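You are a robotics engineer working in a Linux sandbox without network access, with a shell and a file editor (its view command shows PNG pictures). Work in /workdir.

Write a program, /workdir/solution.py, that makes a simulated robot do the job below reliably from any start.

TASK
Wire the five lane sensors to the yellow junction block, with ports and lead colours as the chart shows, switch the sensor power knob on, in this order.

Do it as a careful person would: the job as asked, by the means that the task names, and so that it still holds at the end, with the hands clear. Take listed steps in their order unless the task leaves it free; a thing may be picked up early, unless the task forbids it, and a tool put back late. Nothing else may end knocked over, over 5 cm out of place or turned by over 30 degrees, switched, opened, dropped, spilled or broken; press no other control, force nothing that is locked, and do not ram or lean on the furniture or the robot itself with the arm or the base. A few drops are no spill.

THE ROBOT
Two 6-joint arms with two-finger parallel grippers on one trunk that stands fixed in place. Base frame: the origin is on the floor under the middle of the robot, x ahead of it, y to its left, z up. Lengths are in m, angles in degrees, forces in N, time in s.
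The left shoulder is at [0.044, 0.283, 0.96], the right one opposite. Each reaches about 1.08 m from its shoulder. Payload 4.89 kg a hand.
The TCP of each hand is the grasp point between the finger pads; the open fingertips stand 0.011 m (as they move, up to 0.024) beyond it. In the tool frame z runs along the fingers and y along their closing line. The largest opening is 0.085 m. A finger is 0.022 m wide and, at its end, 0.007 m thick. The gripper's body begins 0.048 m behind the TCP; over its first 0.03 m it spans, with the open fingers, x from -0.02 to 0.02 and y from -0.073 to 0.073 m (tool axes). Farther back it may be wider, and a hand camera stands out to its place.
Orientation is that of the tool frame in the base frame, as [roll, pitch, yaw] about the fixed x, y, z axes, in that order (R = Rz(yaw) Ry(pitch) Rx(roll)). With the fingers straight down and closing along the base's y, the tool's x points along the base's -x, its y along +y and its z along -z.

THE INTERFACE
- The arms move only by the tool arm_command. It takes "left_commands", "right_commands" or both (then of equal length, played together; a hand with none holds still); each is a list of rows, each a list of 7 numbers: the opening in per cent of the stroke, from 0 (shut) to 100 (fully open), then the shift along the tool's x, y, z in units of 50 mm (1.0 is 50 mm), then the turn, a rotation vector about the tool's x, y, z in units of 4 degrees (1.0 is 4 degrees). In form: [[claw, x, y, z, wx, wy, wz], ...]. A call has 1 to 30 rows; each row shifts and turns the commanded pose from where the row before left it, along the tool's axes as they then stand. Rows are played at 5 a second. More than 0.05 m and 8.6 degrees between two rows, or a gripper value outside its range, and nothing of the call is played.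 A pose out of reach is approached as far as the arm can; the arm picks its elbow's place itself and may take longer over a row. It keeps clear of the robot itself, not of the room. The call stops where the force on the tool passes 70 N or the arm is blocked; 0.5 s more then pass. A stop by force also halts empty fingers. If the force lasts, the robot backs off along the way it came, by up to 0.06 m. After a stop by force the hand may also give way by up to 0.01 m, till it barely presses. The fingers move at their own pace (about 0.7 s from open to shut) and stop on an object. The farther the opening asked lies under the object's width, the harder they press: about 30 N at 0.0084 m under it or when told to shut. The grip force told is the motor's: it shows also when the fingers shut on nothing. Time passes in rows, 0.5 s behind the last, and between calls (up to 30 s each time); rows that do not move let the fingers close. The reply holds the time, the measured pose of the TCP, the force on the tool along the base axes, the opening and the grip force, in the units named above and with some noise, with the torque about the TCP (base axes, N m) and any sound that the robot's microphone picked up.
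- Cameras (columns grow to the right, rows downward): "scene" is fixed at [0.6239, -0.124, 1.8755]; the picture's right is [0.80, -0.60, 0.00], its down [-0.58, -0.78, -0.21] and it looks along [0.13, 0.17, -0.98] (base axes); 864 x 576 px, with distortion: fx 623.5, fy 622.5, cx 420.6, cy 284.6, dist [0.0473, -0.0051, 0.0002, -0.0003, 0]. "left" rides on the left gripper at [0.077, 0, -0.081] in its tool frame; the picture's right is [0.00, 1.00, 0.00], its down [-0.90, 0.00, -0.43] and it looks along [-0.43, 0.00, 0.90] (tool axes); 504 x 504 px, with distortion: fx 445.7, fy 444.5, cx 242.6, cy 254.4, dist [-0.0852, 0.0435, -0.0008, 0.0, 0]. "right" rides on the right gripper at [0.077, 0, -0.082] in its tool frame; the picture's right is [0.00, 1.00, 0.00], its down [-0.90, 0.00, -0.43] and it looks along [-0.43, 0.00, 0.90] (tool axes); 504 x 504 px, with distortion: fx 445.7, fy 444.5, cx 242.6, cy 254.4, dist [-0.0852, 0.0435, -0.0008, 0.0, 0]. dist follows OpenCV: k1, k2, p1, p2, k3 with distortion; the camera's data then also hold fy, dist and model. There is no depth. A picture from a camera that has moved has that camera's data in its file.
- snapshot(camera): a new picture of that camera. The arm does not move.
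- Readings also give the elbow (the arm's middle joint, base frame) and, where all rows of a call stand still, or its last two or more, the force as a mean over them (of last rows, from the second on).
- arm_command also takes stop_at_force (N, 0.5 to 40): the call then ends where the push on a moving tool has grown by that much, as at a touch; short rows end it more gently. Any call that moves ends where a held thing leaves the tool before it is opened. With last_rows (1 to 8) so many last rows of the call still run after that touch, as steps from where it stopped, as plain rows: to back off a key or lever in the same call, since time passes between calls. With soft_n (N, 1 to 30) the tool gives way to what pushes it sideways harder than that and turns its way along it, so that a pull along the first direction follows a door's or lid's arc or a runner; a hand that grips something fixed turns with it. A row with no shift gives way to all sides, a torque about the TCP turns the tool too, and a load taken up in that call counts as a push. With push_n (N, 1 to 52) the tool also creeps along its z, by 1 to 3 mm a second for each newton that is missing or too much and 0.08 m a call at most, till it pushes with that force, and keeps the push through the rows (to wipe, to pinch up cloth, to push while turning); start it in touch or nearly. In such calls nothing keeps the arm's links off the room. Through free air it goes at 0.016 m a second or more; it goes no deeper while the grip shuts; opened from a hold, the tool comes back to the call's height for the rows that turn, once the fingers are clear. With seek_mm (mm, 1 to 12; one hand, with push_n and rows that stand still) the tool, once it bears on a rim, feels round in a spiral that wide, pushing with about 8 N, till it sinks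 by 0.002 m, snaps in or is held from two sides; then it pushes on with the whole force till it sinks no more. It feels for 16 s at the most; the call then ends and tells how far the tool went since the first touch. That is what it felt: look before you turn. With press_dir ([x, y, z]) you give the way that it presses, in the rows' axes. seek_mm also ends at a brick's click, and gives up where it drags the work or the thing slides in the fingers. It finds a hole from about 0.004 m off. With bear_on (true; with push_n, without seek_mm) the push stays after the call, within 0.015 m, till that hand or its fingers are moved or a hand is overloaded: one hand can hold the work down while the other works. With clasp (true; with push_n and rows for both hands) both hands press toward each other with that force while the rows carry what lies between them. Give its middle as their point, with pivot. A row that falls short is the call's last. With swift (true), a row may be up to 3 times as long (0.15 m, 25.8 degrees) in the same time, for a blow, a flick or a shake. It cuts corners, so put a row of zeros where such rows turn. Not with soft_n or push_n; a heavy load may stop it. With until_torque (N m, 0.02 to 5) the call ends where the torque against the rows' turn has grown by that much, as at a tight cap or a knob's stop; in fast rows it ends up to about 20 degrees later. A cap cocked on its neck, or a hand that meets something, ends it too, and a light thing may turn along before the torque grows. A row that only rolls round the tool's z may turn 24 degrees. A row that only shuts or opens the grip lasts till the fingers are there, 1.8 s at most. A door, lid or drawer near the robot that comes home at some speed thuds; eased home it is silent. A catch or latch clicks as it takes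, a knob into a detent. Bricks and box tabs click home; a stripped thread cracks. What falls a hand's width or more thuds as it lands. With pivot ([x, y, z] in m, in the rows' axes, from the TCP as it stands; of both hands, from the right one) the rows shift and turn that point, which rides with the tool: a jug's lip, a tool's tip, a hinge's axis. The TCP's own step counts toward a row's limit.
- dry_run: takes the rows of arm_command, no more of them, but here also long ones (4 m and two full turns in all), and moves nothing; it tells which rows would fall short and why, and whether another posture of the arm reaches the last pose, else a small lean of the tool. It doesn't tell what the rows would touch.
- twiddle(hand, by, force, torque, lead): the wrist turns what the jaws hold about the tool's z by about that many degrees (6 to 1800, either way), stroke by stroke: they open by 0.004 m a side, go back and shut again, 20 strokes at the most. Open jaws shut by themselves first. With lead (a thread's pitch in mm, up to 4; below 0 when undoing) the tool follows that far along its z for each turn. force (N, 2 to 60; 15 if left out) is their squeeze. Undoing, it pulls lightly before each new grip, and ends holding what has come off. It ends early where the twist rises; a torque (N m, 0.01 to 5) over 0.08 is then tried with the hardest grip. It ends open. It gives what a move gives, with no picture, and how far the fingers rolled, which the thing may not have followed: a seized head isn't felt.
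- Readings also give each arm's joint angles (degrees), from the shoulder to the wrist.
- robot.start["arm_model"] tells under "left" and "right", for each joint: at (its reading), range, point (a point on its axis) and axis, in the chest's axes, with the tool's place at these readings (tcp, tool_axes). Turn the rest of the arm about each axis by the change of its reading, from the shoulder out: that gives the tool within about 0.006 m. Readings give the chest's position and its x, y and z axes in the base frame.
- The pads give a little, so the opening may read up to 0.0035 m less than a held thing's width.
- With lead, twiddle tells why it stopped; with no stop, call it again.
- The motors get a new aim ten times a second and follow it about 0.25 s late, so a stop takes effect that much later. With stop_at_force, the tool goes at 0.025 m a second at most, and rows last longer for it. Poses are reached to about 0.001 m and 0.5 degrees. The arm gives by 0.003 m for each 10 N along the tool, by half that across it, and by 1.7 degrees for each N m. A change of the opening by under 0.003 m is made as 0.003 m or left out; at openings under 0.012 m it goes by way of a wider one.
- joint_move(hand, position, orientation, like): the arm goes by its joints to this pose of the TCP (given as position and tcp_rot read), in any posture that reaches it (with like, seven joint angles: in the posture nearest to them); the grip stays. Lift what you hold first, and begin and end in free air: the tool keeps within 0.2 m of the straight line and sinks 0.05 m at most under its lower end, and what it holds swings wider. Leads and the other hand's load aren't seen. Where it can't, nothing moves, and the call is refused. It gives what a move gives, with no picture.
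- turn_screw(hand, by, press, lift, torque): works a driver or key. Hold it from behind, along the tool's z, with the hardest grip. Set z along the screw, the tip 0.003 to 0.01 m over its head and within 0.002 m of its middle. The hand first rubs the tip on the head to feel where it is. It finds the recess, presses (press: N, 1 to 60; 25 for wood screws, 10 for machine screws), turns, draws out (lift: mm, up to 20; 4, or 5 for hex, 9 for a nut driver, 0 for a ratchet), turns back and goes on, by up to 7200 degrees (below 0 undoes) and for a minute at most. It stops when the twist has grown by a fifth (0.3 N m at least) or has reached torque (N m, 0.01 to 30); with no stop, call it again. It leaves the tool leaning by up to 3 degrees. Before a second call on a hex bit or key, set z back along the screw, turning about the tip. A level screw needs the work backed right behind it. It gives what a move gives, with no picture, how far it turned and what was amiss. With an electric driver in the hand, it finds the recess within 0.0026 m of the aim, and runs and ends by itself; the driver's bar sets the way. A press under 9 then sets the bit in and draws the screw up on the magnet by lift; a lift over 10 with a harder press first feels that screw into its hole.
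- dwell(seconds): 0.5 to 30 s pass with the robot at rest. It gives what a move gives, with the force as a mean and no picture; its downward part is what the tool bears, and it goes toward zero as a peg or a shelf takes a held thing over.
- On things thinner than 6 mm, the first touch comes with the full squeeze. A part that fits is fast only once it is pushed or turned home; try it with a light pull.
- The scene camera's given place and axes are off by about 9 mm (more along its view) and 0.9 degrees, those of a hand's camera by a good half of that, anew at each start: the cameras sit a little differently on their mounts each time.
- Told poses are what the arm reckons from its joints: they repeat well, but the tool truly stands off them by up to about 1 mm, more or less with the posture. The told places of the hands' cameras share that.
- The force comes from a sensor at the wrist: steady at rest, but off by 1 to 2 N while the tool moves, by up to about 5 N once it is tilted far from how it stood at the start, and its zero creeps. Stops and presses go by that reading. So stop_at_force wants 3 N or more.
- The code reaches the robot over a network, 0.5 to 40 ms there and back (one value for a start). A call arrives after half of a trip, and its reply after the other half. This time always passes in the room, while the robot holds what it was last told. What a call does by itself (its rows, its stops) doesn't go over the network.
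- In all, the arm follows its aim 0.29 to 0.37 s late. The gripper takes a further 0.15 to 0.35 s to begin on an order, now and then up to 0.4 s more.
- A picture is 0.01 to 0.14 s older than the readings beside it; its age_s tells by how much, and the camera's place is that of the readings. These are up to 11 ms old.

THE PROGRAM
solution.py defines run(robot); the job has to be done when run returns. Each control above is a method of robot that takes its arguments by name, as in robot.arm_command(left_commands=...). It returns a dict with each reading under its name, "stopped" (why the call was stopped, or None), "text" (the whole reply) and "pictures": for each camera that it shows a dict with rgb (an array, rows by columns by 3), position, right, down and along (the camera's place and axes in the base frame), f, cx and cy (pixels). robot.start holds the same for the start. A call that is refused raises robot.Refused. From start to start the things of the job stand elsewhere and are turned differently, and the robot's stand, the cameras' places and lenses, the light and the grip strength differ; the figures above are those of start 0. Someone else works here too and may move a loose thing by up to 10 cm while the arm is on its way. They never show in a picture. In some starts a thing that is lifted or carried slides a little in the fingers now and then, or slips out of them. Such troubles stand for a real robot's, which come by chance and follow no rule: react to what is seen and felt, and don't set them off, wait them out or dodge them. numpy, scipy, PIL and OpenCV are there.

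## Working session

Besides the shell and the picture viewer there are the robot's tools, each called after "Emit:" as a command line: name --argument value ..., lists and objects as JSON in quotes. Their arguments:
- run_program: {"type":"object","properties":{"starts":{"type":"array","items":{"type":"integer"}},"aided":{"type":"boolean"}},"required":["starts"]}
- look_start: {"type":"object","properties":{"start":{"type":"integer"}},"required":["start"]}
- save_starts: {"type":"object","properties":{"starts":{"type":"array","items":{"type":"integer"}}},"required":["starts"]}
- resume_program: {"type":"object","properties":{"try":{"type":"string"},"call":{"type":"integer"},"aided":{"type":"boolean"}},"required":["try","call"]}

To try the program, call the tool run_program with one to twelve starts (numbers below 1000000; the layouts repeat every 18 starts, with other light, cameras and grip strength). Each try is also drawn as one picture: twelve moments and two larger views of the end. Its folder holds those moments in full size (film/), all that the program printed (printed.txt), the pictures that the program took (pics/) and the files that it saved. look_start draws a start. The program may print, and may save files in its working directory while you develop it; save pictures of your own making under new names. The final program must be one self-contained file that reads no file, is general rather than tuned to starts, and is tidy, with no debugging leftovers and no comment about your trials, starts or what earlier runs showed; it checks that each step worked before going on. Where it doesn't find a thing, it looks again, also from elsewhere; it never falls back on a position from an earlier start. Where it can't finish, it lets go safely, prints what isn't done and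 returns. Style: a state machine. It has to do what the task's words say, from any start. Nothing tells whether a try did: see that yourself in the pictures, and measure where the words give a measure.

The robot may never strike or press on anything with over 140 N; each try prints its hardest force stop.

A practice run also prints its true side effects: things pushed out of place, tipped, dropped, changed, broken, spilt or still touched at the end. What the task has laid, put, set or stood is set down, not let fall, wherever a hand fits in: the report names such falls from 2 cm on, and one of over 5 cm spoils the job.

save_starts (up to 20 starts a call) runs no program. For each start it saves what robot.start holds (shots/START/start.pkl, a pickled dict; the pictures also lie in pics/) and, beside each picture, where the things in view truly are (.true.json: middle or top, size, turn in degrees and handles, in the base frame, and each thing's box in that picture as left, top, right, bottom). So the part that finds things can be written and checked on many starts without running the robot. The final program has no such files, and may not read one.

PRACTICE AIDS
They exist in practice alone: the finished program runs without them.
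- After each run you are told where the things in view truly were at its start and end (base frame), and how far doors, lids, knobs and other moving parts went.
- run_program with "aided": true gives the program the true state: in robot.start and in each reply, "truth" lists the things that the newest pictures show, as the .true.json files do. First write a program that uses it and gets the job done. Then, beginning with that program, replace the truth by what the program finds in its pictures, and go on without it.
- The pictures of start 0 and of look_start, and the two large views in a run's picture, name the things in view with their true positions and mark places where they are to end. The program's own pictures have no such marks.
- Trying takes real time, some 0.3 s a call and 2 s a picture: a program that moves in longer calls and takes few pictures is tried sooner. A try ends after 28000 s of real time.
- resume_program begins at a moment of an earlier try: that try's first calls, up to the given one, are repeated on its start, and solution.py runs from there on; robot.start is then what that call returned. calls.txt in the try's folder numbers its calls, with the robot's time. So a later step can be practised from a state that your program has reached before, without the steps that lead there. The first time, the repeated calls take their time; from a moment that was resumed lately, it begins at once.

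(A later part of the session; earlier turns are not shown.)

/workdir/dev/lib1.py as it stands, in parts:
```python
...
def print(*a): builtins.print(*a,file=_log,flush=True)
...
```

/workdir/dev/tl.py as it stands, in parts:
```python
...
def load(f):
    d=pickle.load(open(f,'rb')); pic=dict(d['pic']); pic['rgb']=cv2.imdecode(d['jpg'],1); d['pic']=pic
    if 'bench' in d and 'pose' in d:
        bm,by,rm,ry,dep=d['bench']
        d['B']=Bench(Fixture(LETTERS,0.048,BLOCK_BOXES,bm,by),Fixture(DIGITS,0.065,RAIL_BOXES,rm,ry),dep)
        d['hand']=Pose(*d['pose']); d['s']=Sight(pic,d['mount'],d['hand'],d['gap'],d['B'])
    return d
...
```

Emit:
run_program --starts '[2010,2011,2012,2013,2014,2015,2016,2017,2018,2019,2020,2021]'

```text
start 2010: the program ran to its end; ended at 599 s after 280 calls; force stops 0; side effects: none; picture: runs/023_start2010/film.png
truly, at the start (base frame, m): yellow lead middle [0.616, 0.165, 0.743]; yellow plug middle [0.616, 0.507, 0.747], turned 6.0 degrees; yellow plug middle [0.617, -0.178, 0.747], turned 5.0 degrees; red lead middle [0.655, 0.096, 0.743]; red plug middle [0.671, 0.45, 0.747], turned 1.0 degrees; red plug middle [0.641, -0.258, 0.747], turned 0.0 degrees; blue lead middle [0.711, 0.168, 0.743]; blue plug middle [0.71, 0.511, 0.747], turned 12.0 degrees; blue plug middle [0.714, -0.174, 0.747], turned 3.0 degrees; green lead middle [0.744, 0.15, 0.743]; green plug middle [0.745, 0.504, 0.747], turned 173.0 degrees; green plug middle [0.745, -0.204, 0.747], turned 169.0 degrees; grey lead middle [0.815, 0.092, 0.743]; grey plug middle [0.797, 0.434, 0.747], turned 177.0 degrees; grey plug middle [0.835, -0.25, 0.747], turned 180.0 degrees; sensor power knob middle [0.918, -0.025, 0.829], turned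 to 0.0 degrees (shut 0.0, open 90.0)
truly, at the end (base frame, m): yellow lead middle [0.728, 0.149, 0.761]; yellow plug middle [0.853, 0.4, 0.78], turned -43.0 degrees; yellow plug middle [0.853, -0.097, 0.78], turned -103.0 degrees; red lead middle [0.709, 0.224, 0.756]; red plug middle [0.853, 0.465, 0.78], turned -86.0 degrees; red plug middle [0.853, -0.001, 0.78], turned 99.0 degrees; blue lead middle [0.719, 0.098, 0.753]; blue plug middle [0.853, 0.27, 0.78], turned -81.0 degrees; blue plug middle [0.853, -0.145, 0.78], turned -101.0 degrees; green lead middle [0.732, 0.168, 0.753]; green plug middle [0.853, 0.205, 0.78], turned -37.0 degrees; green plug middle [0.853, 0.047, 0.78], turned -95.0 degrees; grey lead middle [0.706, 0.159, 0.753]; grey plug middle [0.853, 0.335, 0.78], turned -82.0 degrees; grey plug middle [0.853, 0.095, 0.78], turned -91.0 degrees; sensor power knob middle [0.918, -0.025, 0.829], turned to 90.0 degrees (shut 0.0, open 90.0)
truly, parts that move: sensor power knob turns from 0 (shut) to 90 (open) degrees: 0 at the start, 0 to 90 on the way, 90 at the end
All five sensors are wired and the power is on.

start 2011: the program ran to its end; ended at 690 s after 312 calls; force stops 0; side effects: none; picture: runs/023_start2011/film.png
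truly, at the start (base frame, m): yellow lead middle [0.617, 0.122, 0.743]; yellow plug middle [0.623, 0.465, 0.747], turned 4.0 degrees; yellow plug middle [0.611, -0.22, 0.747], turned 3.0 degrees; red lead middle [0.674, 0.06, 0.743]; red plug middle [0.669, 0.415, 0.747], turned 5.0 degrees; red plug middle [0.681, -0.294, 0.747], turned 4.0 degrees; blue lead middle [0.736, 0.24, 0.743]; blue plug middle [0.798, 0.575, 0.747], turned 173.0 degrees; blue plug middle [0.693, -0.099, 0.747], turned -10.0 degrees; green lead middle [0.794, 0.191, 0.744]; green plug middle [0.745, 0.536, 0.747], turned 176.0 degrees; green plug middle [0.842, -0.157, 0.747], turned 8.0 degrees; grey lead middle [0.796, 0.145, 0.746]; grey plug middle [0.822, 0.487, 0.747], turned 179.0 degrees; grey plug middle [0.781, -0.198, 0.747], turned -3.0 degrees; sensor power knob middle [0.918, -0.025, 0.829], turned to 0.0 degrees (shut 0.0, open 90.0)
truly, at the end (base frame, m): yellow lead middle [0.729, 0.15, 0.757]; yellow plug middle [0.853, 0.4, 0.78], turned 58.0 degrees; yellow plug middle [0.853, -0.097, 0.78], turned 178.0 degrees; red lead middle [0.709, 0.233, 0.755]; red plug middle [0.853, 0.465, 0.78], turned -93.0 degrees; red plug middle [0.853, -0.001, 0.78], turned -89.0 degrees; blue lead middle [0.712, 0.08, 0.752]; blue plug middle [0.853, 0.27, 0.779], turned 35.0 degrees; blue plug middle [0.853, -0.145, 0.78], turned -142.0 degrees; green lead middle [0.803, 0.115, 0.757]; green plug middle [0.853, 0.205, 0.78], turned -91.0 degrees; green plug middle [0.853, 0.047, 0.78], turned -90.0 degrees; grey lead middle [0.775, 0.216, 0.761]; grey plug middle [0.853, 0.335, 0.78], turned -91.0 degrees; grey plug middle [0.853, 0.095, 0.78], turned 92.0 degrees; sensor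 power knob middle [0.918, -0.025, 0.829], turned to 90.0 degrees (shut 0.0, open 90.0)
truly, parts that move: sensor power knob turns from 0 (shut) to 90 (open) degrees: 0 at the start, 0 to 90 on the way, 90 at the end
All five sensors are wired and the power is on.

start 2012: the program ran to its end; ended at 691 s after 316 calls; force stops 0; side effects: none; picture: runs/023_start2012/film.png
truly, at the start (base frame, m): yellow lead middle [0.614, 0.046, 0.743]; yellow plug middle [0.604, 0.388, 0.747], turned 7.0 degrees; yellow plug middle [0.623, -0.296, 0.747], turned 6.0 degrees; red lead middle [0.786, 0.252, 0.743]; red plug middle [0.756, 0.605, 0.748], turned 171.0 degrees; red plug middle [0.841, -0.097, 0.748], turned 13.0 degrees; blue lead middle [0.661, 0.16, 0.743]; blue plug middle [0.679, 0.502, 0.747], turned 9.0 degrees; blue plug middle [0.645, -0.182, 0.747], turned 0.0 degrees; green lead middle [0.763, 0.038, 0.743]; green plug middle [0.845, 0.371, 0.748], turned -34.0 degrees; green plug middle [0.736, -0.314, 0.748], turned 26.0 degrees; grey lead middle [0.815, 0.151, 0.743]; grey plug middle [0.811, 0.493, 0.748], turned 116.0 degrees; grey plug middle [0.81, -0.192, 0.748], turned -178.0 degrees; sensor power knob middle [0.918, -0.025, 0.829], turned to 0.0 degrees (shut 0.0, open 90.0)
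truly, at the end (base frame, m): yellow lead middle [0.728, 0.15, 0.761]; yellow plug middle [0.853, 0.4, 0.779], turned -64.0 degrees; yellow plug middle [0.853, -0.097, 0.78], turned -89.0 degrees; red lead middle [0.713, 0.216, 0.752]; red plug middle [0.853, 0.465, 0.78], turned -85.0 degrees; red plug middle [0.853, -0.001, 0.78], turned 92.0 degrees; blue lead middle [0.706, 0.073, 0.755]; blue plug middle [0.853, 0.27, 0.78], turned -59.0 degrees; blue plug middle [0.853, -0.145, 0.78], turned 130.0 degrees; green lead middle [0.731, 0.052, 0.754]; green plug middle [0.853, 0.205, 0.78], turned 87.0 degrees; green plug middle [0.853, 0.047, 0.78], turned -115.0 degrees; grey lead middle [0.691, 0.211, 0.753]; grey plug middle [0.853, 0.335, 0.78], turned -88.0 degrees; grey plug middle [0.853, 0.095, 0.78], turned -92.0 degrees; sensor power knob middle [0.918, -0.025, 0.829], turned to 90.0 degrees (shut 0.0, open 90.0)
truly, parts that move: sensor power knob turns from 0 (shut) to 90 (open) degrees: 0 at the start, 0 to 90 on the way, 90 at the end
All five sensors are wired and the power is on.

start 2013: the program ran to its end; ended at 601 s after 282 calls; force stops 0; side effects: none; picture: runs/023_start2013/film.png
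truly, at the start (base frame, m): yellow lead middle [0.613, 0.039, 0.743]; yellow plug middle [0.627, 0.381, 0.747], turned 3.0 degrees; yellow plug middle [0.599, -0.303, 0.747], turned 2.0 degrees; red lead middle [0.666, 0.068, 0.743]; red plug middle [0.661, 0.422, 0.747], turned 4.0 degrees; red plug middle [0.673, -0.287, 0.747], turned 4.0 degrees; blue lead middle [0.776, 0.079, 0.744]; blue plug middle [0.792, 0.419, 0.747], turned -3.0 degrees; blue plug middle [0.759, -0.259, 0.747], turned -178.0 degrees; green lead middle [0.785, -0.081, 0.743]; green plug middle [0.749, 0.267, 0.747], turned -179.0 degrees; green plug middle [0.823, -0.431, 0.747], turned 7.0 degrees; grey lead middle [0.799, -0.01, 0.743]; grey plug middle [0.823, 0.327, 0.747], turned 160.0 degrees; grey plug middle [0.767, -0.346, 0.747], turned 175.0 degrees; sensor power knob middle [0.918, -0.175, 0.829], turned to 0.0 degrees (shut 0.0, open 90.0)
truly, at the end (base frame, m): yellow lead middle [0.728, 0.0, 0.757]; yellow plug middle [0.853, 0.25, 0.78], turned 74.0 degrees; yellow plug middle [0.853, -0.247, 0.78], turned -81.0 degrees; red lead middle [0.71, 0.081, 0.753]; red plug middle [0.852, 0.315, 0.78], turned -89.0 degrees; red plug middle [0.853, -0.151, 0.78], turned -129.0 degrees; blue lead middle [0.732, -0.047, 0.753]; blue plug middle [0.853, 0.12, 0.78], turned -89.0 degrees; blue plug middle [0.853, -0.295, 0.78], turned -86.0 degrees; green lead middle [0.782, -0.032, 0.755]; green plug middle [0.853, 0.055, 0.78], turned 89.0 degrees; green plug middle [0.853, -0.103, 0.78], turned -91.0 degrees; grey lead middle [0.793, -0.003, 0.76]; grey plug middle [0.852, 0.185, 0.78], turned -91.0 degrees; grey plug middle [0.853, -0.055, 0.78], turned -86.0 degrees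; sensor power knob middle [0.918, -0.175, 0.829], turned to 90.0 degrees (shut 0.0, open 90.0)
truly, parts that move: sensor power knob turns from 0 (shut) to 90 (open) degrees: 0 at the start, 0 to 90 on the way, 90 at the end
All five sensors are wired and the power is on.

start 2014: the program ran to its end; ended at 657 s after 300 calls; force stops 0; side effects: none; picture: runs/023_start2014/film.png
truly, at the start (base frame, m): yellow lead middle [0.616, 0.122, 0.743]; yellow plug middle [0.616, 0.465, 0.747], turned 5.0 degrees; yellow plug middle [0.617, -0.22, 0.747], turned 4.0 degrees; red lead middle [0.656, 0.103, 0.743]; red plug middle [0.648, 0.458, 0.747], turned 5.0 degrees; red plug middle [0.665, -0.251, 0.747], turned 4.0 degrees; blue lead middle [0.688, -0.005, 0.743]; blue plug middle [0.689, 0.338, 0.747], turned 11.0 degrees; blue plug middle [0.689, -0.347, 0.747], turned 4.0 degrees; green lead middle [0.807, 0.032, 0.743]; green plug middle [0.818, 0.387, 0.747], turned 171.0 degrees; green plug middle [0.798, -0.322, 0.747], turned 167.0 degrees; grey lead middle [0.752, -0.007, 0.743]; grey plug middle [0.78, 0.335, 0.747], turned 170.0 degrees; grey plug middle [0.726, -0.348, 0.747], turned 172.0 degrees; sensor power knob middle [0.918, -0.075, 0.829], turned to 0.0 degrees (shut 0.0, open 90.0)
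truly, at the end (base frame, m): yellow lead middle [0.724, 0.1, 0.76]; yellow plug middle [0.853, 0.35, 0.78], turned 81.0 degrees; yellow plug middle [0.853, -0.147, 0.78], turned -91.0 degrees; red lead middle [0.713, 0.173, 0.756]; red plug middle [0.853, 0.415, 0.78], turned -64.0 degrees; red plug middle [0.853, -0.051, 0.78], turned 91.0 degrees; blue lead middle [0.713, 0.002, 0.753]; blue plug middle [0.853, 0.22, 0.78], turned -82.0 degrees; blue plug middle [0.853, -0.195, 0.78], turned -91.0 degrees; green lead middle [0.757, 0.12, 0.759]; green plug middle [0.853, 0.155, 0.78], turned 88.0 degrees; green plug middle [0.853, -0.003, 0.78], turned 95.0 degrees; grey lead middle [0.754, 0.12, 0.753]; grey plug middle [0.853, 0.285, 0.78], turned -81.0 degrees; grey plug middle [0.853, 0.045, 0.78], turned -97.0 degrees; sensor power knob middle [0.918, -0.075, 0.829], turned to 90.0 degrees (shut 0.0, open 90.0)
truly, parts that move: sensor power knob turns from 0 (shut) to 90 (open) degrees: 0 at the start, 0 to 90 on the way, 90 at the end
All five sensors are wired and the power is on.

start 2015: the program ran to its end; ended at 664 s after 307 calls; force stops 0; side effects: none; picture: runs/023_start2015/film.png
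truly, at the start (base frame, m): yellow lead middle [0.744, 0.003, 0.744]; yellow plug middle [0.831, 0.325, 0.747], turned -33.0 degrees; yellow plug middle [0.701, -0.333, 0.747], turned 16.0 degrees; red lead middle [0.641, 0.055, 0.743]; red plug middle [0.646, 0.41, 0.747], turned 3.0 degrees; red plug middle [0.637, -0.299, 0.747], turned 2.0 degrees; blue lead middle [0.822, 0.222, 0.743]; blue plug middle [0.808, 0.564, 0.747], turned -178.0 degrees; blue plug middle [0.842, -0.119, 0.747], turned 5.0 degrees; green lead middle [0.793, 0.145, 0.743]; green plug middle [0.748, 0.493, 0.747], turned -178.0 degrees; green plug middle [0.841, -0.204, 0.747], turned -178.0 degrees; grey lead middle [0.787, 0.134, 0.744]; grey plug middle [0.798, 0.476, 0.747], turned -2.0 degrees; grey plug middle [0.779, -0.208, 0.747], turned 176.0 degrees; sensor power knob middle [0.918, -0.075, 0.829], turned to 0.0 degrees (shut 0.0, open 90.0)
truly, at the end (base frame, m): yellow lead middle [0.764, 0.075, 0.756]; yellow plug middle [0.852, 0.349, 0.78], turned 90.0 degrees; yellow plug middle [0.853, -0.147, 0.78], turned 81.0 degrees; red lead middle [0.71, 0.193, 0.752]; red plug middle [0.853, 0.415, 0.779], turned -59.0 degrees; red plug middle [0.853, -0.051, 0.78], turned 96.0 degrees; blue lead middle [0.806, 0.066, 0.757]; blue plug middle [0.853, 0.22, 0.78], turned -163.0 degrees; blue plug middle [0.853, -0.195, 0.78], turned 79.0 degrees; green lead middle [0.787, 0.088, 0.755]; green plug middle [0.853, 0.155, 0.78], turned -82.0 degrees; green plug middle [0.853, -0.003, 0.78], turned -96.0 degrees; grey lead middle [0.761, 0.122, 0.753]; grey plug middle [0.853, 0.285, 0.78], turned -73.0 degrees; grey plug middle [0.853, 0.045, 0.78], turned -95.0 degrees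; sensor power knob middle [0.918, -0.075, 0.829], turned to 90.0 degrees (shut 0.0, open 90.0)
truly, parts that move: sensor power knob turns from 0 (shut) to 90 (open) degrees: 0 at the start, 0 to 90 on the way, 90 at the end
All five sensors are wired and the power is on.

start 2016: the program ran to its end; ended at 647 s after 299 calls; force stops 0; side effects: none; picture: runs/023_start2016/film.png
truly, at the start (base frame, m): yellow lead middle [0.608, 0.093, 0.743]; yellow plug middle [0.598, 0.436, 0.747], turned 7.0 degrees; yellow plug middle [0.618, -0.249, 0.747], turned 6.0 degrees; red lead middle [0.66, 0.127, 0.743]; red plug middle [0.649, 0.481, 0.747], turned 5.0 degrees; red plug middle [0.671, -0.227, 0.747], turned 4.0 degrees; blue lead middle [0.704, 0.1, 0.743]; blue plug middle [0.705, 0.442, 0.747], turned 10.0 degrees; blue plug middle [0.705, -0.242, 0.747], turned 3.0 degrees; green lead middle [0.743, 0.027, 0.743]; green plug middle [0.746, 0.381, 0.747], turned 172.0 degrees; green plug middle [0.742, -0.328, 0.747], turned 168.0 degrees; grey lead middle [0.833, 0.141, 0.743]; grey plug middle [0.822, 0.483, 0.747], turned 176.0 degrees; grey plug middle [0.845, -0.201, 0.747], turned 179.0 degrees; sensor power knob middle [0.918, -0.075, 0.829], turned to 0.0 degrees (shut 0.0, open 90.0)
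truly, at the end (base frame, m): yellow lead middle [0.728, 0.101, 0.762]; yellow plug middle [0.853, 0.35, 0.78], turned 90.0 degrees; yellow plug middle [0.853, -0.147, 0.78], turned 91.0 degrees; red lead middle [0.711, 0.178, 0.754]; red plug middle [0.853, 0.415, 0.78], turned 68.0 degrees; red plug middle [0.853, -0.051, 0.779], turned -105.0 degrees; blue lead middle [0.72, -0.014, 0.755]; blue plug middle [0.853, 0.22, 0.78], turned -80.0 degrees; blue plug middle [0.853, -0.195, 0.781], turned -80.0 degrees; green lead middle [0.68, 0.071, 0.754]; green plug middle [0.853, 0.155, 0.78], turned 75.0 degrees; green plug middle [0.853, -0.003, 0.78], turned -101.0 degrees; grey lead middle [0.736, 0.107, 0.751]; grey plug middle [0.853, 0.285, 0.78], turned 93.0 degrees; grey plug middle [0.853, 0.045, 0.78], turned 93.0 degrees; sensor power knob middle [0.918, -0.075, 0.829], turned to 90.0 degrees (shut 0.0, open 90.0)
truly, parts that move: sensor power knob turns from 0 (shut) to 90 (open) degrees: 0 at the start, 0 to 90 on the way, 90 at the end
All five sensors are wired and the power is on.

start 2017: the program ran to its end; ended at 689 s after 324 calls; force stops 0; side effects: none; picture: runs/023_start2017/film.png
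truly, at the start (base frame, m): yellow lead middle [0.678, 0.239, 0.744]; yellow plug middle [0.711, 0.578, 0.747], turned -2.0 degrees; yellow plug middle [0.629, -0.098, 0.747], turned 174.0 degrees; red lead middle [0.664, 0.03, 0.745]; red plug middle [0.653, 0.36, 0.747], turned -16.0 degrees; red plug middle [0.731, -0.306, 0.747], turned 177.0 degrees; blue lead middle [0.67, 0.112, 0.746]; blue plug middle [0.687, 0.445, 0.747], turned 19.0 degrees; blue plug middle [0.631, -0.227, 0.747], turned 176.0 degrees; green lead middle [0.738, 0.049, 0.743]; green plug middle [0.807, 0.395, 0.747], turned 160.0 degrees; green plug middle [0.68, -0.296, 0.747], turned 178.0 degrees; grey lead middle [0.845, 0.222, 0.743]; grey plug middle [0.862, 0.56, 0.747], turned -14.0 degrees; grey plug middle [0.843, -0.119, 0.747], turned 177.0 degrees; sensor power knob middle [0.918, -0.025, 0.829], turned to 0.0 degrees (shut 0.0, open 90.0)
truly, at the end (base frame, m): yellow lead middle [0.751, 0.171, 0.762]; yellow plug middle [0.853, 0.4, 0.779], turned -61.0 degrees; yellow plug middle [0.853, -0.097, 0.78], turned -90.0 degrees; red lead middle [0.718, 0.26, 0.753]; red plug middle [0.853, 0.465, 0.78], turned -81.0 degrees; red plug middle [0.853, -0.001, 0.78], turned -95.0 degrees; blue lead middle [0.771, 0.088, 0.767]; blue plug middle [0.853, 0.27, 0.78], turned -91.0 degrees; blue plug middle [0.853, -0.144, 0.78], turned -92.0 degrees; green lead middle [0.701, 0.07, 0.75]; green plug middle [0.853, 0.205, 0.78], turned -77.0 degrees; green plug middle [0.853, 0.047, 0.78], turned -95.0 degrees; grey lead middle [0.776, 0.181, 0.755]; grey plug middle [0.853, 0.335, 0.78], turned 63.0 degrees; grey plug middle [0.853, 0.095, 0.779], turned -95.0 degrees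; sensor power knob middle [0.918, -0.025, 0.829], turned to 90.0 degrees (shut 0.0, open 90.0)
truly, parts that move: sensor power knob turns from 0 (shut) to 90 (open) degrees: 0 at the start, 0 to 90 on the way, 90 at the end
All five sensors are wired and the power is on.

start 2018: the program ran to its end; ended at 615 s after 284 calls; force stops 0; side effects: none; picture: runs/023_start2018/film.png
truly, at the start (base frame, m): yellow lead middle [0.664, 0.226, 0.743]; yellow plug middle [0.698, 0.567, 0.747], turned 2.0 degrees; yellow plug middle [0.63, -0.115, 0.747], turned 0.0 degrees; red lead middle [0.76, 0.073, 0.744]; red plug middle [0.669, 0.407, 0.748], turned -153.0 degrees; red plug middle [0.797, -0.263, 0.747], turned -20.0 degrees; blue lead middle [0.673, 0.134, 0.743]; blue plug middle [0.71, 0.473, 0.747], turned 177.0 degrees; blue plug middle [0.638, -0.206, 0.747], turned -2.0 degrees; green lead middle [0.81, 0.112, 0.743]; green plug middle [0.745, 0.459, 0.747], turned 125.0 degrees; green plug middle [0.865, -0.237, 0.747], turned 95.0 degrees; grey lead middle [0.751, 0.082, 0.744]; grey plug middle [0.792, 0.421, 0.747], turned 174.0 degrees; grey plug middle [0.754, -0.259, 0.747], turned 6.0 degrees; sensor power knob middle [0.918, -0.025, 0.829], turned to 0.0 degrees (shut 0.0, open 90.0)
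truly, at the end (base frame, m): yellow lead middle [0.73, 0.151, 0.755]; yellow plug middle [0.853, 0.4, 0.78], turned -78.0 degrees; yellow plug middle [0.853, -0.097, 0.78], turned 94.0 degrees; red lead middle [0.756, 0.229, 0.755]; red plug middle [0.853, 0.465, 0.78], turned -90.0 degrees; red plug middle [0.853, -0.001, 0.78], turned 67.0 degrees; blue lead middle [0.707, 0.069, 0.753]; blue plug middle [0.853, 0.27, 0.78], turned -88.0 degrees; blue plug middle [0.853, -0.145, 0.78], turned -93.0 degrees; green lead middle [0.783, 0.113, 0.758]; green plug middle [0.853, 0.205, 0.78], turned -82.0 degrees; green plug middle [0.853, 0.047, 0.78], turned -90.0 degrees; grey lead middle [0.732, 0.13, 0.751]; grey plug middle [0.853, 0.335, 0.78], turned 88.0 degrees; grey plug middle [0.853, 0.095, 0.78], turned -92.0 degrees; sensor power knob middle [0.918, -0.025, 0.829], turned to 90.0 degrees (shut 0.0, open 90.0)
truly, parts that move: sensor power knob turns from 0 (shut) to 90 (open) degrees: 0 at the start, 0 to 90 on the way, 90 at the end
All five sensors are wired and the power is on.

start 2019: the program ran to its end; ended at 727 s after 326 calls; force stops 0; side effects: none; picture: runs/023_start2019/film.png
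truly, at the start (base frame, m): yellow lead middle [0.712, 0.154, 0.745]; yellow plug middle [0.708, 0.495, 0.747], turned 177.0 degrees; yellow plug middle [0.718, -0.186, 0.748], turned 1.0 degrees; red lead middle [0.641, -0.04, 0.744]; red plug middle [0.672, 0.313, 0.747], turned 175.0 degrees; red plug middle [0.612, -0.393, 0.747], turned -4.0 degrees; blue lead middle [0.67, -0.038, 0.743]; blue plug middle [0.602, 0.297, 0.747], turned 28.0 degrees; blue plug middle [0.739, -0.374, 0.747], turned 17.0 degrees; green lead middle [0.699, -0.037, 0.744]; green plug middle [0.755, 0.312, 0.747], turned 168.0 degrees; green plug middle [0.654, -0.384, 0.747], turned -179.0 degrees; grey lead middle [0.84, 0.005, 0.743]; grey plug middle [0.827, 0.348, 0.747], turned 176.0 degrees; grey plug middle [0.855, -0.337, 0.747], turned 179.0 degrees; sensor power knob middle [0.918, -0.125, 0.829], turned to 0.0 degrees (shut 0.0, open 90.0)
truly, at the end (base frame, m): yellow lead middle [0.727, 0.05, 0.755]; yellow plug middle [0.853, 0.3, 0.78], turned 70.0 degrees; yellow plug middle [0.853, -0.197, 0.78], turned 88.0 degrees; red lead middle [0.713, 0.129, 0.753]; red plug middle [0.853, 0.365, 0.78], turned -85.0 degrees; red plug middle [0.853, -0.101, 0.78], turned -90.0 degrees; blue lead middle [0.707, -0.031, 0.754]; blue plug middle [0.853, 0.17, 0.779], turned -75.0 degrees; blue plug middle [0.853, -0.245, 0.78], turned -75.0 degrees; green lead middle [0.754, -0.044, 0.754]; green plug middle [0.853, 0.105, 0.78], turned -88.0 degrees; green plug middle [0.853, -0.053, 0.78], turned -88.0 degrees; grey lead middle [0.729, 0.043, 0.753]; grey plug middle [0.852, 0.235, 0.779], turned 75.0 degrees; grey plug middle [0.853, -0.005, 0.78], turned -97.0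 degrees; sensor power knob middle [0.918, -0.125, 0.829], turned to 90.0 degrees (shut 0.0, open 90.0)
truly, parts that move: sensor power knob turns from 0 (shut) to 90 (open) degrees: 0 at the start, 0 to 90 on the way, 90 at the end
All five sensors are wired and the power is on.

start 2020: the program ran to its end; ended at 653 s after 307 calls; force stops 0; side effects: none; picture: runs/023_start2020/film.png
truly, at the start (base frame, m): yellow lead middle [0.603, 0.247, 0.743]; yellow plug middle [0.609, 0.59, 0.747], turned 5.0 degrees; yellow plug middle [0.597, -0.095, 0.747], turned 4.0 degrees; red lead middle [0.633, 0.167, 0.743]; red plug middle [0.654, 0.521, 0.747], turned 0.0 degrees; red plug middle [0.613, -0.187, 0.747], turned -1.0 degrees; blue lead middle [0.696, 0.228, 0.743]; blue plug middle [0.711, 0.57, 0.747], turned 10.0 degrees; blue plug middle [0.683, -0.114, 0.747], turned 1.0 degrees; green lead middle [0.807, 0.108, 0.743]; green plug middle [0.801, 0.462, 0.747], turned 2.0 degrees; green plug middle [0.813, -0.246, 0.747], turned -179.0 degrees; grey lead middle [0.785, 0.255, 0.744]; grey plug middle [0.761, 0.595, 0.747], turned 5.0 degrees; grey plug middle [0.851, -0.076, 0.747], turned -155.0 degrees; sensor power knob middle [0.918, 0.025, 0.829], turned to 0.0 degrees (shut 0.0, open 90.0)
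truly, at the end (base frame, m): yellow lead middle [0.727, 0.198, 0.759]; yellow plug middle [0.853, 0.45, 0.78], turned 86.0 degrees; yellow plug middle [0.853, -0.047, 0.78], turned -93.0 degrees; red lead middle [0.71, 0.269, 0.753]; red plug middle [0.853, 0.515, 0.78], turned -81.0 degrees; red plug middle [0.853, 0.049, 0.78], turned -122.0 degrees; blue lead middle [0.721, 0.148, 0.753]; blue plug middle [0.853, 0.32, 0.78], turned -57.0 degrees; blue plug middle [0.853, -0.095, 0.78], turned -99.0 degrees; green lead middle [0.76, 0.204, 0.756]; green plug middle [0.853, 0.255, 0.78], turned 53.0 degrees; green plug middle [0.853, 0.097, 0.78], turned -91.0 degrees; grey lead middle [0.707, 0.202, 0.753]; grey plug middle [0.853, 0.385, 0.78], turned -89.0 degrees; grey plug middle [0.853, 0.145, 0.78], turned -90.0 degrees; sensor power knob middle [0.918, 0.025, 0.829], turned to 90.0 degrees (shut 0.0, open 90.0)
truly, parts that move: sensor power knob turns from 0 (shut) to 90 (open) degrees: 0 at the start, 0 to 90 on the way, 90 at the end
All five sensors are wired and the power is on.

start 2021: the program ran to its end; ended at 767 s after 339 calls; force stops 0; side effects: none; picture: runs/023_start2021/film.png
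truly, at the start (base frame, m): yellow lead middle [0.615, -0.084, 0.745]; yellow plug middle [0.614, 0.258, 0.747], turned -8.0 degrees; yellow plug middle [0.615, -0.426, 0.747], turned 177.0 degrees; red lead middle [0.699, 0.136, 0.743]; red plug middle [0.675, 0.49, 0.747], turned 7.0 degrees; red plug middle [0.724, -0.217, 0.747], turned 7.0 degrees; blue lead middle [0.615, 0.0, 0.743]; blue plug middle [0.648, 0.336, 0.747], turned -6.0 degrees; blue plug middle [0.654, -0.338, 0.747], turned 17.0 degrees; green lead middle [0.802, -0.056, 0.743]; green plug middle [0.742, 0.294, 0.747], turned 180.0 degrees; green plug middle [0.869, -0.403, 0.747], turned -170.0 degrees; grey lead middle [0.822, 0.11, 0.743]; grey plug middle [0.796, 0.452, 0.747], turned 177.0 degrees; grey plug middle [0.862, -0.229, 0.747], turned 178.0 degrees; sensor power knob middle [0.918, -0.125, 0.829], turned to 0.0 degrees (shut 0.0, open 90.0)
truly, at the end (base frame, m): yellow lead middle [0.729, 0.053, 0.76]; yellow plug middle [0.853, 0.3, 0.779], turned 95.0 degrees; yellow plug middle [0.853, -0.197, 0.78], turned -93.0 degrees; red lead middle [0.716, 0.127, 0.753]; red plug middle [0.853, 0.365, 0.78], turned -87.0 degrees; red plug middle [0.853, -0.101, 0.78], turned 153.0 degrees; blue lead middle [0.708, -0.027, 0.754]; blue plug middle [0.853, 0.17, 0.78], turned -83.0 degrees; blue plug middle [0.853, -0.244, 0.781], turned -73.0 degrees; green lead middle [0.785, -0.029, 0.77]; green plug middle [0.853, 0.105, 0.78], turned -54.0 degrees; green plug middle [0.853, -0.052, 0.78], turned 92.0 degrees; grey lead middle [0.779, 0.145, 0.751]; grey plug middle [0.853, 0.235, 0.78], turned -87.0 degrees; grey plug middle [0.853, -0.005, 0.781], turned 82.0 degrees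; sensor power knob middle [0.918, -0.125, 0.829], turned to 90.0 degrees (shut 0.0, open 90.0)
truly, parts that move: sensor power knob turns from 0 (shut) to 90 (open) degrees: 0 at the start, 0 to 90 on the way, 90 at the end
All five sensors are wired and the power is on.
```

Emit:
run_program --starts '[2022,2023,2024,2025,2026,2027]'

```text
start 2022: the program ran to its end; ended at 661 s after 309 calls; force stops 0; side effects: none; picture: runs/024_start2022/film.png
truly, at the start (base frame, m): yellow lead middle [0.731, 0.003, 0.743]; yellow plug middle [0.763, 0.342, 0.747], turned -13.0 degrees; yellow plug middle [0.733, -0.34, 0.747], turned 10.0 degrees; red lead middle [0.616, 0.003, 0.743]; red plug middle [0.605, 0.357, 0.747], turned 5.0 degrees; red plug middle [0.628, -0.352, 0.747], turned 4.0 degrees; blue lead middle [0.706, 0.112, 0.743]; blue plug middle [0.714, 0.454, 0.747], turned 7.0 degrees; blue plug middle [0.701, -0.231, 0.747], turned 4.0 degrees; green lead middle [0.829, 0.129, 0.743]; green plug middle [0.838, 0.484, 0.747], turned 171.0 degrees; green plug middle [0.823, -0.225, 0.747], turned 167.0 degrees; grey lead middle [0.784, 0.152, 0.743]; grey plug middle [0.782, 0.494, 0.747], turned 176.0 degrees; grey plug middle [0.787, -0.191, 0.747], turned 177.0 degrees; sensor power knob middle [0.918, -0.075, 0.829], turned to 0.0 degrees (shut 0.0, open 90.0)
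truly, at the end (base frame, m): yellow lead middle [0.74, 0.084, 0.753]; yellow plug middle [0.853, 0.35, 0.78], turned -91.0 degrees; yellow plug middle [0.853, -0.147, 0.78], turned -115.0 degrees; red lead middle [0.707, 0.179, 0.754]; red plug middle [0.853, 0.415, 0.78], turned -76.0 degrees; red plug middle [0.853, -0.051, 0.779], turned -110.0 degrees; blue lead middle [0.707, 0.019, 0.753]; blue plug middle [0.853, 0.22, 0.78], turned 81.0 degrees; blue plug middle [0.853, -0.195, 0.78], turned -92.0 degrees; green lead middle [0.689, 0.117, 0.754]; green plug middle [0.853, 0.155, 0.78], turned -34.0 degrees; green plug middle [0.853, -0.003, 0.78], turned 93.0 degrees; grey lead middle [0.745, 0.093, 0.752]; grey plug middle [0.853, 0.285, 0.78], turned 82.0 degrees; grey plug middle [0.853, 0.045, 0.78], turned -94.0 degrees; sensor power knob middle [0.918, -0.075, 0.829], turned to 90.0 degrees (shut 0.0, open 90.0)
truly, parts that move: sensor power knob turns from 0 (shut) to 90 (open) degrees: 0 at the start, 0 to 90 on the way, 90 at the end
All five sensors are wired and the power is on.

start 2023: the program ran to its end; ended at 615 s after 291 calls; force stops 0; side effects: none; picture: runs/024_start2023/film.png
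truly, at the start (base frame, m): yellow lead middle [0.651, -0.063, 0.743]; yellow plug middle [0.64, 0.279, 0.747], turned 51.0 degrees; yellow plug middle [0.676, -0.404, 0.747], turned 5.0 degrees; red lead middle [0.756, 0.115, 0.744]; red plug middle [0.705, 0.466, 0.747], turned 16.0 degrees; red plug middle [0.832, -0.229, 0.748], turned -137.0 degrees; blue lead middle [0.708, 0.032, 0.743]; blue plug middle [0.708, 0.371, 0.747], turned 76.0 degrees; blue plug middle [0.762, -0.303, 0.747], turned 35.0 degrees; green lead middle [0.816, 0.008, 0.743]; green plug middle [0.816, 0.363, 0.747], turned 170.0 degrees; green plug middle [0.818, -0.346, 0.747], turned 171.0 degrees; grey lead middle [0.779, -0.028, 0.743]; grey plug middle [0.779, 0.314, 0.747], turned 174.0 degrees; grey plug middle [0.785, -0.37, 0.747], turned 168.0 degrees; sensor power knob middle [0.918, -0.125, 0.829], turned to 0.0 degrees (shut 0.0, open 90.0)
truly, at the end (base frame, m): yellow lead middle [0.729, 0.048, 0.759]; yellow plug middle [0.853, 0.3, 0.78], turned -101.0 degrees; yellow plug middle [0.853, -0.197, 0.78], turned -164.0 degrees; red lead middle [0.734, 0.16, 0.757]; red plug middle [0.853, 0.365, 0.78], turned 93.0 degrees; red plug middle [0.853, -0.101, 0.78], turned 90.0 degrees; blue lead middle [0.708, -0.038, 0.753]; blue plug middle [0.853, 0.17, 0.78], turned -90.0 degrees; blue plug middle [0.853, -0.245, 0.78], turned -160.0 degrees; green lead middle [0.729, 0.095, 0.754]; green plug middle [0.853, 0.105, 0.78], turned -88.0 degrees; green plug middle [0.853, -0.053, 0.78], turned -91.0 degrees; grey lead middle [0.746, 0.039, 0.753]; grey plug middle [0.853, 0.235, 0.78], turned -73.0 degrees; grey plug middle [0.853, -0.005, 0.78], turned 92.0 degrees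; sensor power knob middle [0.918, -0.125, 0.829], turned to 90.0 degrees (shut 0.0, open 90.0)
truly, parts that move: sensor power knob turns from 0 (shut) to 90 (open) degrees: 0 at the start, 0 to 90 on the way, 90 at the end
All five sensors are wired and the power is on.

start 2024: the program ran to its end; ended at 621 s after 285 calls; force stops 0; side effects: none; picture: runs/024_start2024/film.png
truly, at the start (base frame, m): yellow lead middle [0.611, 0.015, 0.743]; yellow plug middle [0.625, 0.357, 0.747], turned 3.0 degrees; yellow plug middle [0.597, -0.328, 0.747], turned 2.0 degrees; red lead middle [0.72, -0.079, 0.743]; red plug middle [0.67, 0.261, 0.748], turned -7.0 degrees; red plug middle [0.774, -0.421, 0.748], turned 19.0 degrees; blue lead middle [0.804, 0.095, 0.743]; blue plug middle [0.8, 0.429, 0.748], turned 136.0 degrees; blue plug middle [0.816, -0.243, 0.748], turned 11.0 degrees; green lead middle [0.715, -0.014, 0.743]; green plug middle [0.748, 0.338, 0.747], turned 166.0 degrees; green plug middle [0.681, -0.367, 0.747], turned 120.0 degrees; grey lead middle [0.79, -0.012, 0.744]; grey plug middle [0.821, 0.328, 0.748], turned 171.0 degrees; grey plug middle [0.787, -0.355, 0.748], turned 2.0 degrees; sensor power knob middle [0.918, -0.175, 0.829], turned to 0.0 degrees (shut 0.0, open 90.0)
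truly, at the end (base frame, m): yellow lead middle [0.728, 0.004, 0.757]; yellow plug middle [0.853, 0.25, 0.78], turned -85.0 degrees; yellow plug middle [0.853, -0.247, 0.78], turned 107.0 degrees; red lead middle [0.747, 0.072, 0.755]; red plug middle [0.852, 0.315, 0.78], turned 90.0 degrees; red plug middle [0.853, -0.151, 0.78], turned 85.0 degrees; blue lead middle [0.759, -0.046, 0.753]; blue plug middle [0.853, 0.12, 0.78], turned 79.0 degrees; blue plug middle [0.853, -0.295, 0.78], turned -92.0 degrees; green lead middle [0.714, -0.074, 0.754]; green plug middle [0.853, 0.055, 0.78], turned -32.0 degrees; green plug middle [0.853, -0.103, 0.78], turned 153.0 degrees; grey lead middle [0.793, 0.034, 0.756]; grey plug middle [0.853, 0.185, 0.78], turned 86.0 degrees; grey plug middle [0.853, -0.055, 0.78], turned -84.0 degrees; sensor power knob middle [0.918, -0.175, 0.829], turned to 90.0 degrees (shut 0.0, open 90.0)
truly, parts that move: sensor power knob turns from 0 (shut) to 90 (open) degrees: 0 at the start, 0 to 90 on the way, 90 at the end
All five sensors are wired and the power is on.

start 2025: the program ran to its end; ended at 626 s after 290 calls; force stops 0; side effects: none; picture: runs/024_start2025/film.png
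truly, at the start (base frame, m): yellow lead middle [0.725, -0.122, 0.744]; yellow plug middle [0.711, 0.214, 0.748], turned 10.0 degrees; yellow plug middle [0.674, -0.459, 0.747], turned 162.0 degrees; red lead middle [0.611, -0.004, 0.743]; red plug middle [0.618, 0.351, 0.747], turned 2.0 degrees; red plug middle [0.604, -0.358, 0.747], turned 1.0 degrees; blue lead middle [0.677, 0.034, 0.743]; blue plug middle [0.66, 0.376, 0.747], turned 13.0 degrees; blue plug middle [0.699, -0.307, 0.752], turned 112.0 degrees; green lead middle [0.798, -0.081, 0.744]; green plug middle [0.748, 0.255, 0.747], turned -9.0 degrees; green plug middle [0.847, -0.423, 0.747], turned -172.0 degrees; grey lead middle [0.807, -0.018, 0.743]; grey plug middle [0.812, 0.31, 0.747], turned 43.0 degrees; grey plug middle [0.801, -0.336, 0.747], turned -156.0 degrees; sensor power knob middle [0.918, -0.175, 0.829], turned to 0.0 degrees (shut 0.0, open 90.0)
truly, at the end (base frame, m): yellow lead middle [0.762, -0.031, 0.753]; yellow plug middle [0.853, 0.249, 0.78], turned -78.0 degrees; yellow plug middle [0.853, -0.247, 0.78], turned -47.0 degrees; red lead middle [0.709, 0.075, 0.756]; red plug middle [0.853, 0.315, 0.78], turned -89.0 degrees; red plug middle [0.853, -0.151, 0.78], turned -89.0 degrees; blue lead middle [0.719, -0.054, 0.752]; blue plug middle [0.853, 0.12, 0.78], turned -81.0 degrees; blue plug middle [0.853, -0.295, 0.78], turned 86.0 degrees; green lead middle [0.686, -0.069, 0.753]; green plug middle [0.853, 0.055, 0.78], turned -78.0 degrees; green plug middle [0.853, -0.103, 0.78], turned -87.0 degrees; grey lead middle [0.791, 0.112, 0.761]; grey plug middle [0.853, 0.185, 0.78], turned 90.0 degrees; grey plug middle [0.853, -0.055, 0.78], turned 96.0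 degrees; sensor power knob middle [0.918, -0.175, 0.829], turned to 90.0 degrees (shut 0.0, open 90.0)
truly, parts that move: sensor power knob turns from 0 (shut) to 90 (open) degrees: 0 at the start, 0 to 90 on the way, 90 at the end
All five sensors are wired and the power is on.

start 2026: the program ran to its end; ended at 632 s after 294 calls; force stops 0; side effects: none; picture: runs/024_start2026/film.png
truly, at the start (base frame, m): yellow lead middle [0.623, 0.09, 0.743]; yellow plug middle [0.637, 0.432, 0.747], turned 3.0 degrees; yellow plug middle [0.609, -0.252, 0.747], turned 2.0 degrees; red lead middle [0.714, 0.246, 0.743]; red plug middle [0.761, 0.598, 0.747], turned -4.0 degrees; red plug middle [0.668, -0.105, 0.747], turned -5.0 degrees; blue lead middle [0.833, 0.235, 0.744]; blue plug middle [0.85, 0.575, 0.747], turned 175.0 degrees; blue plug middle [0.809, -0.106, 0.748], turned -12.0 degrees; green lead middle [0.684, 0.137, 0.743]; green plug middle [0.726, 0.489, 0.747], turned 165.0 degrees; green plug middle [0.644, -0.215, 0.747], turned 159.0 degrees; grey lead middle [0.808, 0.093, 0.743]; grey plug middle [0.772, 0.432, 0.747], turned 170.0 degrees; grey plug middle [0.851, -0.247, 0.747], turned -178.0 degrees; sensor power knob middle [0.918, -0.025, 0.829], turned to 0.0 degrees (shut 0.0, open 90.0)
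truly, at the end (base frame, m): yellow lead middle [0.727, 0.155, 0.757]; yellow plug middle [0.853, 0.4, 0.78], turned -73.0 degrees; yellow plug middle [0.853, -0.097, 0.78], turned -92.0 degrees; red lead middle [0.723, 0.241, 0.752]; red plug middle [0.853, 0.465, 0.78], turned -89.0 degrees; red plug middle [0.853, -0.001, 0.78], turned -53.0 degrees; blue lead middle [0.733, 0.084, 0.753]; blue plug middle [0.853, 0.27, 0.78], turned -86.0 degrees; blue plug middle [0.853, -0.145, 0.78], turned 9.0 degrees; green lead middle [0.683, 0.109, 0.754]; green plug middle [0.853, 0.205, 0.78], turned -86.0 degrees; green plug middle [0.853, 0.047, 0.78], turned 133.0 degrees; grey lead middle [0.713, 0.15, 0.753]; grey plug middle [0.853, 0.335, 0.78], turned -72.0 degrees; grey plug middle [0.853, 0.095, 0.78], turned -92.0 degrees; sensor power knob middle [0.918, -0.025, 0.829], turned to 90.0 degrees (shut 0.0, open 90.0)
truly, parts that move: sensor power knob turns from 0 (shut) to 90 (open) degrees: 0 at the start, 0 to 90 on the way, 90 at the end
All five sensors are wired and the power is on.

start 2027: the program ran to its end; ended at 649 s after 296 calls; force stops 0; side effects: none; picture: runs/024_start2027/film.png
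truly, at the start (base frame, m): yellow lead middle [0.618, -0.008, 0.743]; yellow plug middle [0.627, 0.335, 0.747], turned 2.0 degrees; yellow plug middle [0.608, -0.351, 0.747], turned 8.0 degrees; red lead middle [0.745, 0.134, 0.743]; red plug middle [0.77, 0.488, 0.747], turned -1.0 degrees; red plug middle [0.721, -0.219, 0.747], turned -1.0 degrees; blue lead middle [0.69, 0.108, 0.743]; blue plug middle [0.698, 0.45, 0.747], turned 4.0 degrees; blue plug middle [0.684, -0.235, 0.747], turned 10.0 degrees; green lead middle [0.654, -0.05, 0.743]; green plug middle [0.641, 0.303, 0.747], turned 179.0 degrees; green plug middle [0.648, -0.404, 0.747], turned -2.0 degrees; grey lead middle [0.765, -0.039, 0.743]; grey plug middle [0.795, 0.302, 0.747], turned 169.0 degrees; grey plug middle [0.737, -0.38, 0.747], turned 171.0 degrees; sensor power knob middle [0.918, -0.125, 0.829], turned to 0.0 degrees (shut 0.0, open 90.0)
truly, at the end (base frame, m): yellow lead middle [0.729, 0.049, 0.761]; yellow plug middle [0.853, 0.3, 0.779], turned 6.0 degrees; yellow plug middle [0.853, -0.197, 0.78], turned -89.0 degrees; red lead middle [0.715, 0.124, 0.751]; red plug middle [0.853, 0.365, 0.78], turned -77.0 degrees; red plug middle [0.853, -0.101, 0.78], turned 99.0 degrees; blue lead middle [0.711, -0.019, 0.755]; blue plug middle [0.853, 0.171, 0.78], turned 80.0 degrees; blue plug middle [0.853, -0.245, 0.78], turned 87.0 degrees; green lead middle [0.679, 0.014, 0.754]; green plug middle [0.853, 0.105, 0.78], turned 78.0 degrees; green plug middle [0.853, -0.053, 0.78], turned -93.0 degrees; grey lead middle [0.701, 0.076, 0.754]; grey plug middle [0.853, 0.235, 0.78], turned -35.0 degrees; grey plug middle [0.853, -0.005, 0.78], turned -98.0 degrees; sensor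 power knob middle [0.918, -0.125, 0.829], turned to 90.0 degrees (shut 0.0, open 90.0)
truly, parts that move: sensor power knob turns from 0 (shut) to 90 (open) degrees: 0 at the start, 0 to 90 on the way, 90 at the end
All five sensors are wired and the power is on.
```

```bash
cd /workdir; ls runs/023_start2021 | head; sed -n 20,50p runs/023_start2021/calls.txt | cut -c1-220
```

```text
calls.txt
film
film.png
pics
printed.txt
solution.py
20 28.9 s arm_command
21 29.0 s snapshot
22 31.5 s arm_command
23 31.5 s snapshot
24 35.2 s arm_command
25 35.3 s snapshot
26 35.5 s snapshot
27 35.6 s snapshot
28 41.9 s arm_command
29 42.0 s snapshot
30 47.2 s arm_command
31 49.7 s arm_command
32 51.0 s arm_command
33 52.8 s arm_command
34 54.7 s arm_command
35 56.9 s arm_command
36 58.8 s arm_command
37 62.3 s arm_command
38 62.3 s snapshot
39 62.4 s snapshot
40 69.2 s arm_command
41 69.3 s snapshot
42 74.3 s arm_command
43 76.8 s arm_command
44 78.3 s arm_command
45 80.6 s arm_command
46 82.1 s arm_command
47 88.1 s arm_command
48 90.0 s arm_command
49 91.9 s arm_command
50 95.1 s arm_command
```

```bash
cd /workdir && ls runs/023_start2021/pics | head -8; ls runs/023_start2021/film; cat runs/023_start2021/pics/$(ls runs/023_start2021/pics | grep json | sed -n 20p); echo; cat > dev/fseq.py <<'E'
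import glob,json,re,sys
for d in sorted(glob.glob('runs/02[34]_*')):
    calls=[l.split() for l in open(d+'/calls.txt') if re.match(r'\d+ ',l)]
    js=sorted(glob.glob(d+'/pics/*.json'))
    snaps=[i for i,c in enumerate(calls) if c[3]=='snapshot']
    js=js[-len(snaps):]
    out='';prev=0
    for i,f in zip(snaps,js):
        j=json.load(open(f)); p=j['position']; h=p[2]-0.74
        n=i-prev-1; prev=i
        k='S' if h>0.45 else 'h' if h<0.19 else 'v'
        out+=(f'{n}' if n>2 else '')+k
    print(d[5:],len(snaps),len(js),out[13:].replace('SS',' | '))
E
python dev/fseq.py; for d in runs/02[34]_*; do cmp $d/solution.py solution.py; done; cat runs/02[34]_*/printed.txt | sort | uniq -c
```

```text
000_left.json
000_left.png
000_right.json
000_right.png
000_scene.json
000_scene.png
001_scene.json
001_scene.png
00_0s.png
01_31s.png
02_53s.png
03_95s.png
04_125s.png
05_179s.png
06_226s.png
07_327s.png
08_405s.png
09_578s.png
10_683s.png
11_767s.png
{"position": [0.5428, -0.2665, 1.2362], "right": [0.0024, 1.0, -0.0007], "down": [0.9021, -0.0019, 0.4315], "along": [0.4315, -0.0016, -0.9021], "f": 445.7, "cx": 242.6, "cy": 254.4, "fy": 444.5, "dist": [-0.0852, 0.0435, -0.0008, 0.0, 0], "model": "radial", "age_s": 0.105}
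023_start2010 74 74 Svh14v | vh15v | vh16v | vh14v | vh14v | vh15v | vh14v | vh14v | vh13v | vh13vvvvvvvvvvvv7v
023_start2011 84 84 Sv9 | vh14v | vh15v | vh15v | vh14v | vh15v | vh14v | vhhh13v | vh14v | vh14v | vh8 | vhh13vvvvvvvvvvvv7v
023_start2012 86 86 Sv10 | vh15v | vh15v | v10 | vhhh13v | vhhh14v | vh14v | vh14v | vh13v | vh14v | vhhh13v | vh13vvvvvvvvvvvv7v
023_start2013 75 75 Svh14v | vh14v | vh15v | vh14v | vh13v | vh14v | vhh14v | vh14v | vh15v | vh14vvvvvvvvvvvv8v
023_start2014 81 81 Svh16v | vhh14v | vh16v | vh13v | vh14v | vh14v | vh13v | vhhh14v | vh8 | vh14v | vh13vvvvvvvvvvvv8v
023_start2015 82 82 Sv9 | v9 | vh14v | vh15v | vhh14v | vh14v | vh13v | vh15v | vh13v | vh14v | vh13v | vhh13vvvvvvvvvvvv8v
023_start2016 80 80  | v9 | vh14v | vh14v | vh16v | vh14v | vh15v | vh14v | vh13v | vhhh14v | vh13v | vh13vvvvvvvvvvvv8v
023_start2017 89 89 Sv9 | vh14v | vh14v | vh15v | vh6 | vh14v | vhhh13v | vh14v | vh8 | vh13v | vhhh13v | vh14v | vh15vvvvvvvvvvvv7v
023_start2018 77 77 Svh14v | vh15v | vh15v | vh14v | vhh14v | vh13v | vh14v | vh13v | vhhh13v | vh14vvvvvvvvvvvv8v
023_start2019 89 89  | vh14v | vh15v | vh16v | vh14v | vh14v | vhhh8 | vh13v | vh18v | vh14v | vh | vh9 | vh13v | vh13vvvvvvvvvvvv8v
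023_start2020 81 81 Sv10 | vh14v | vh14v | vh15v | vh14v | vh14v | vh15v | vh14v | vh14v | vh8 | vh13v | vh13vvvvvvvvvvvv8v
023_start2021 89 89 Sv8 | v9 | vh14v | vh15v | vh8 | vh16v | vh14vv | vh13v | vh8 | vh14v | vh15v | vh14v | vh16v | vh15vvvvvvvvvvvv7v
024_start2022 82 82 Svh16v | vh14v | vh15v | vh8 | vh14v | vh8 | vh14v | vh14v | vh13v | vh13v | vh14v | vh15vvvvvvvvvvvv8v
024_start2023 79 79 Svh15v | vh14v | vh14v | v9 | vh13v | vh14v | vh13v | vh13v | vhhh14v | vh13v | vh13vvvvvvvvvvvv7v
024_start2024 76 76  | vh15v | vh15v | vh15v | vh13v | vhh16v | vh14v | vh14v | vh13v | vh14v | vh13vvvvvvvvvvvv7v
024_start2025 78 78 Svh8 | vh13v | vh15v | vh15v | vh15v | vh14v | vh14v | vh13v | vh14v | vh12v | vh13vvvvvvvvvvvv7v
024_start2026 79 79 Svh16v | vh14v | vh13v | vh15v | vhh15v | vh13v | vh13v | vh14v | vh8 | vh13v | vh13vvvvvvvvvvvv8v
024_start2027 77 77 Sv9 | vh14v | vh15v | vh17v | vh13v | vh15v | vh14v | vh13v | vh15v | vh13v | vh15vvvvvvvvvvvv8v
     18 All five sensors are wired and the power is on.
```

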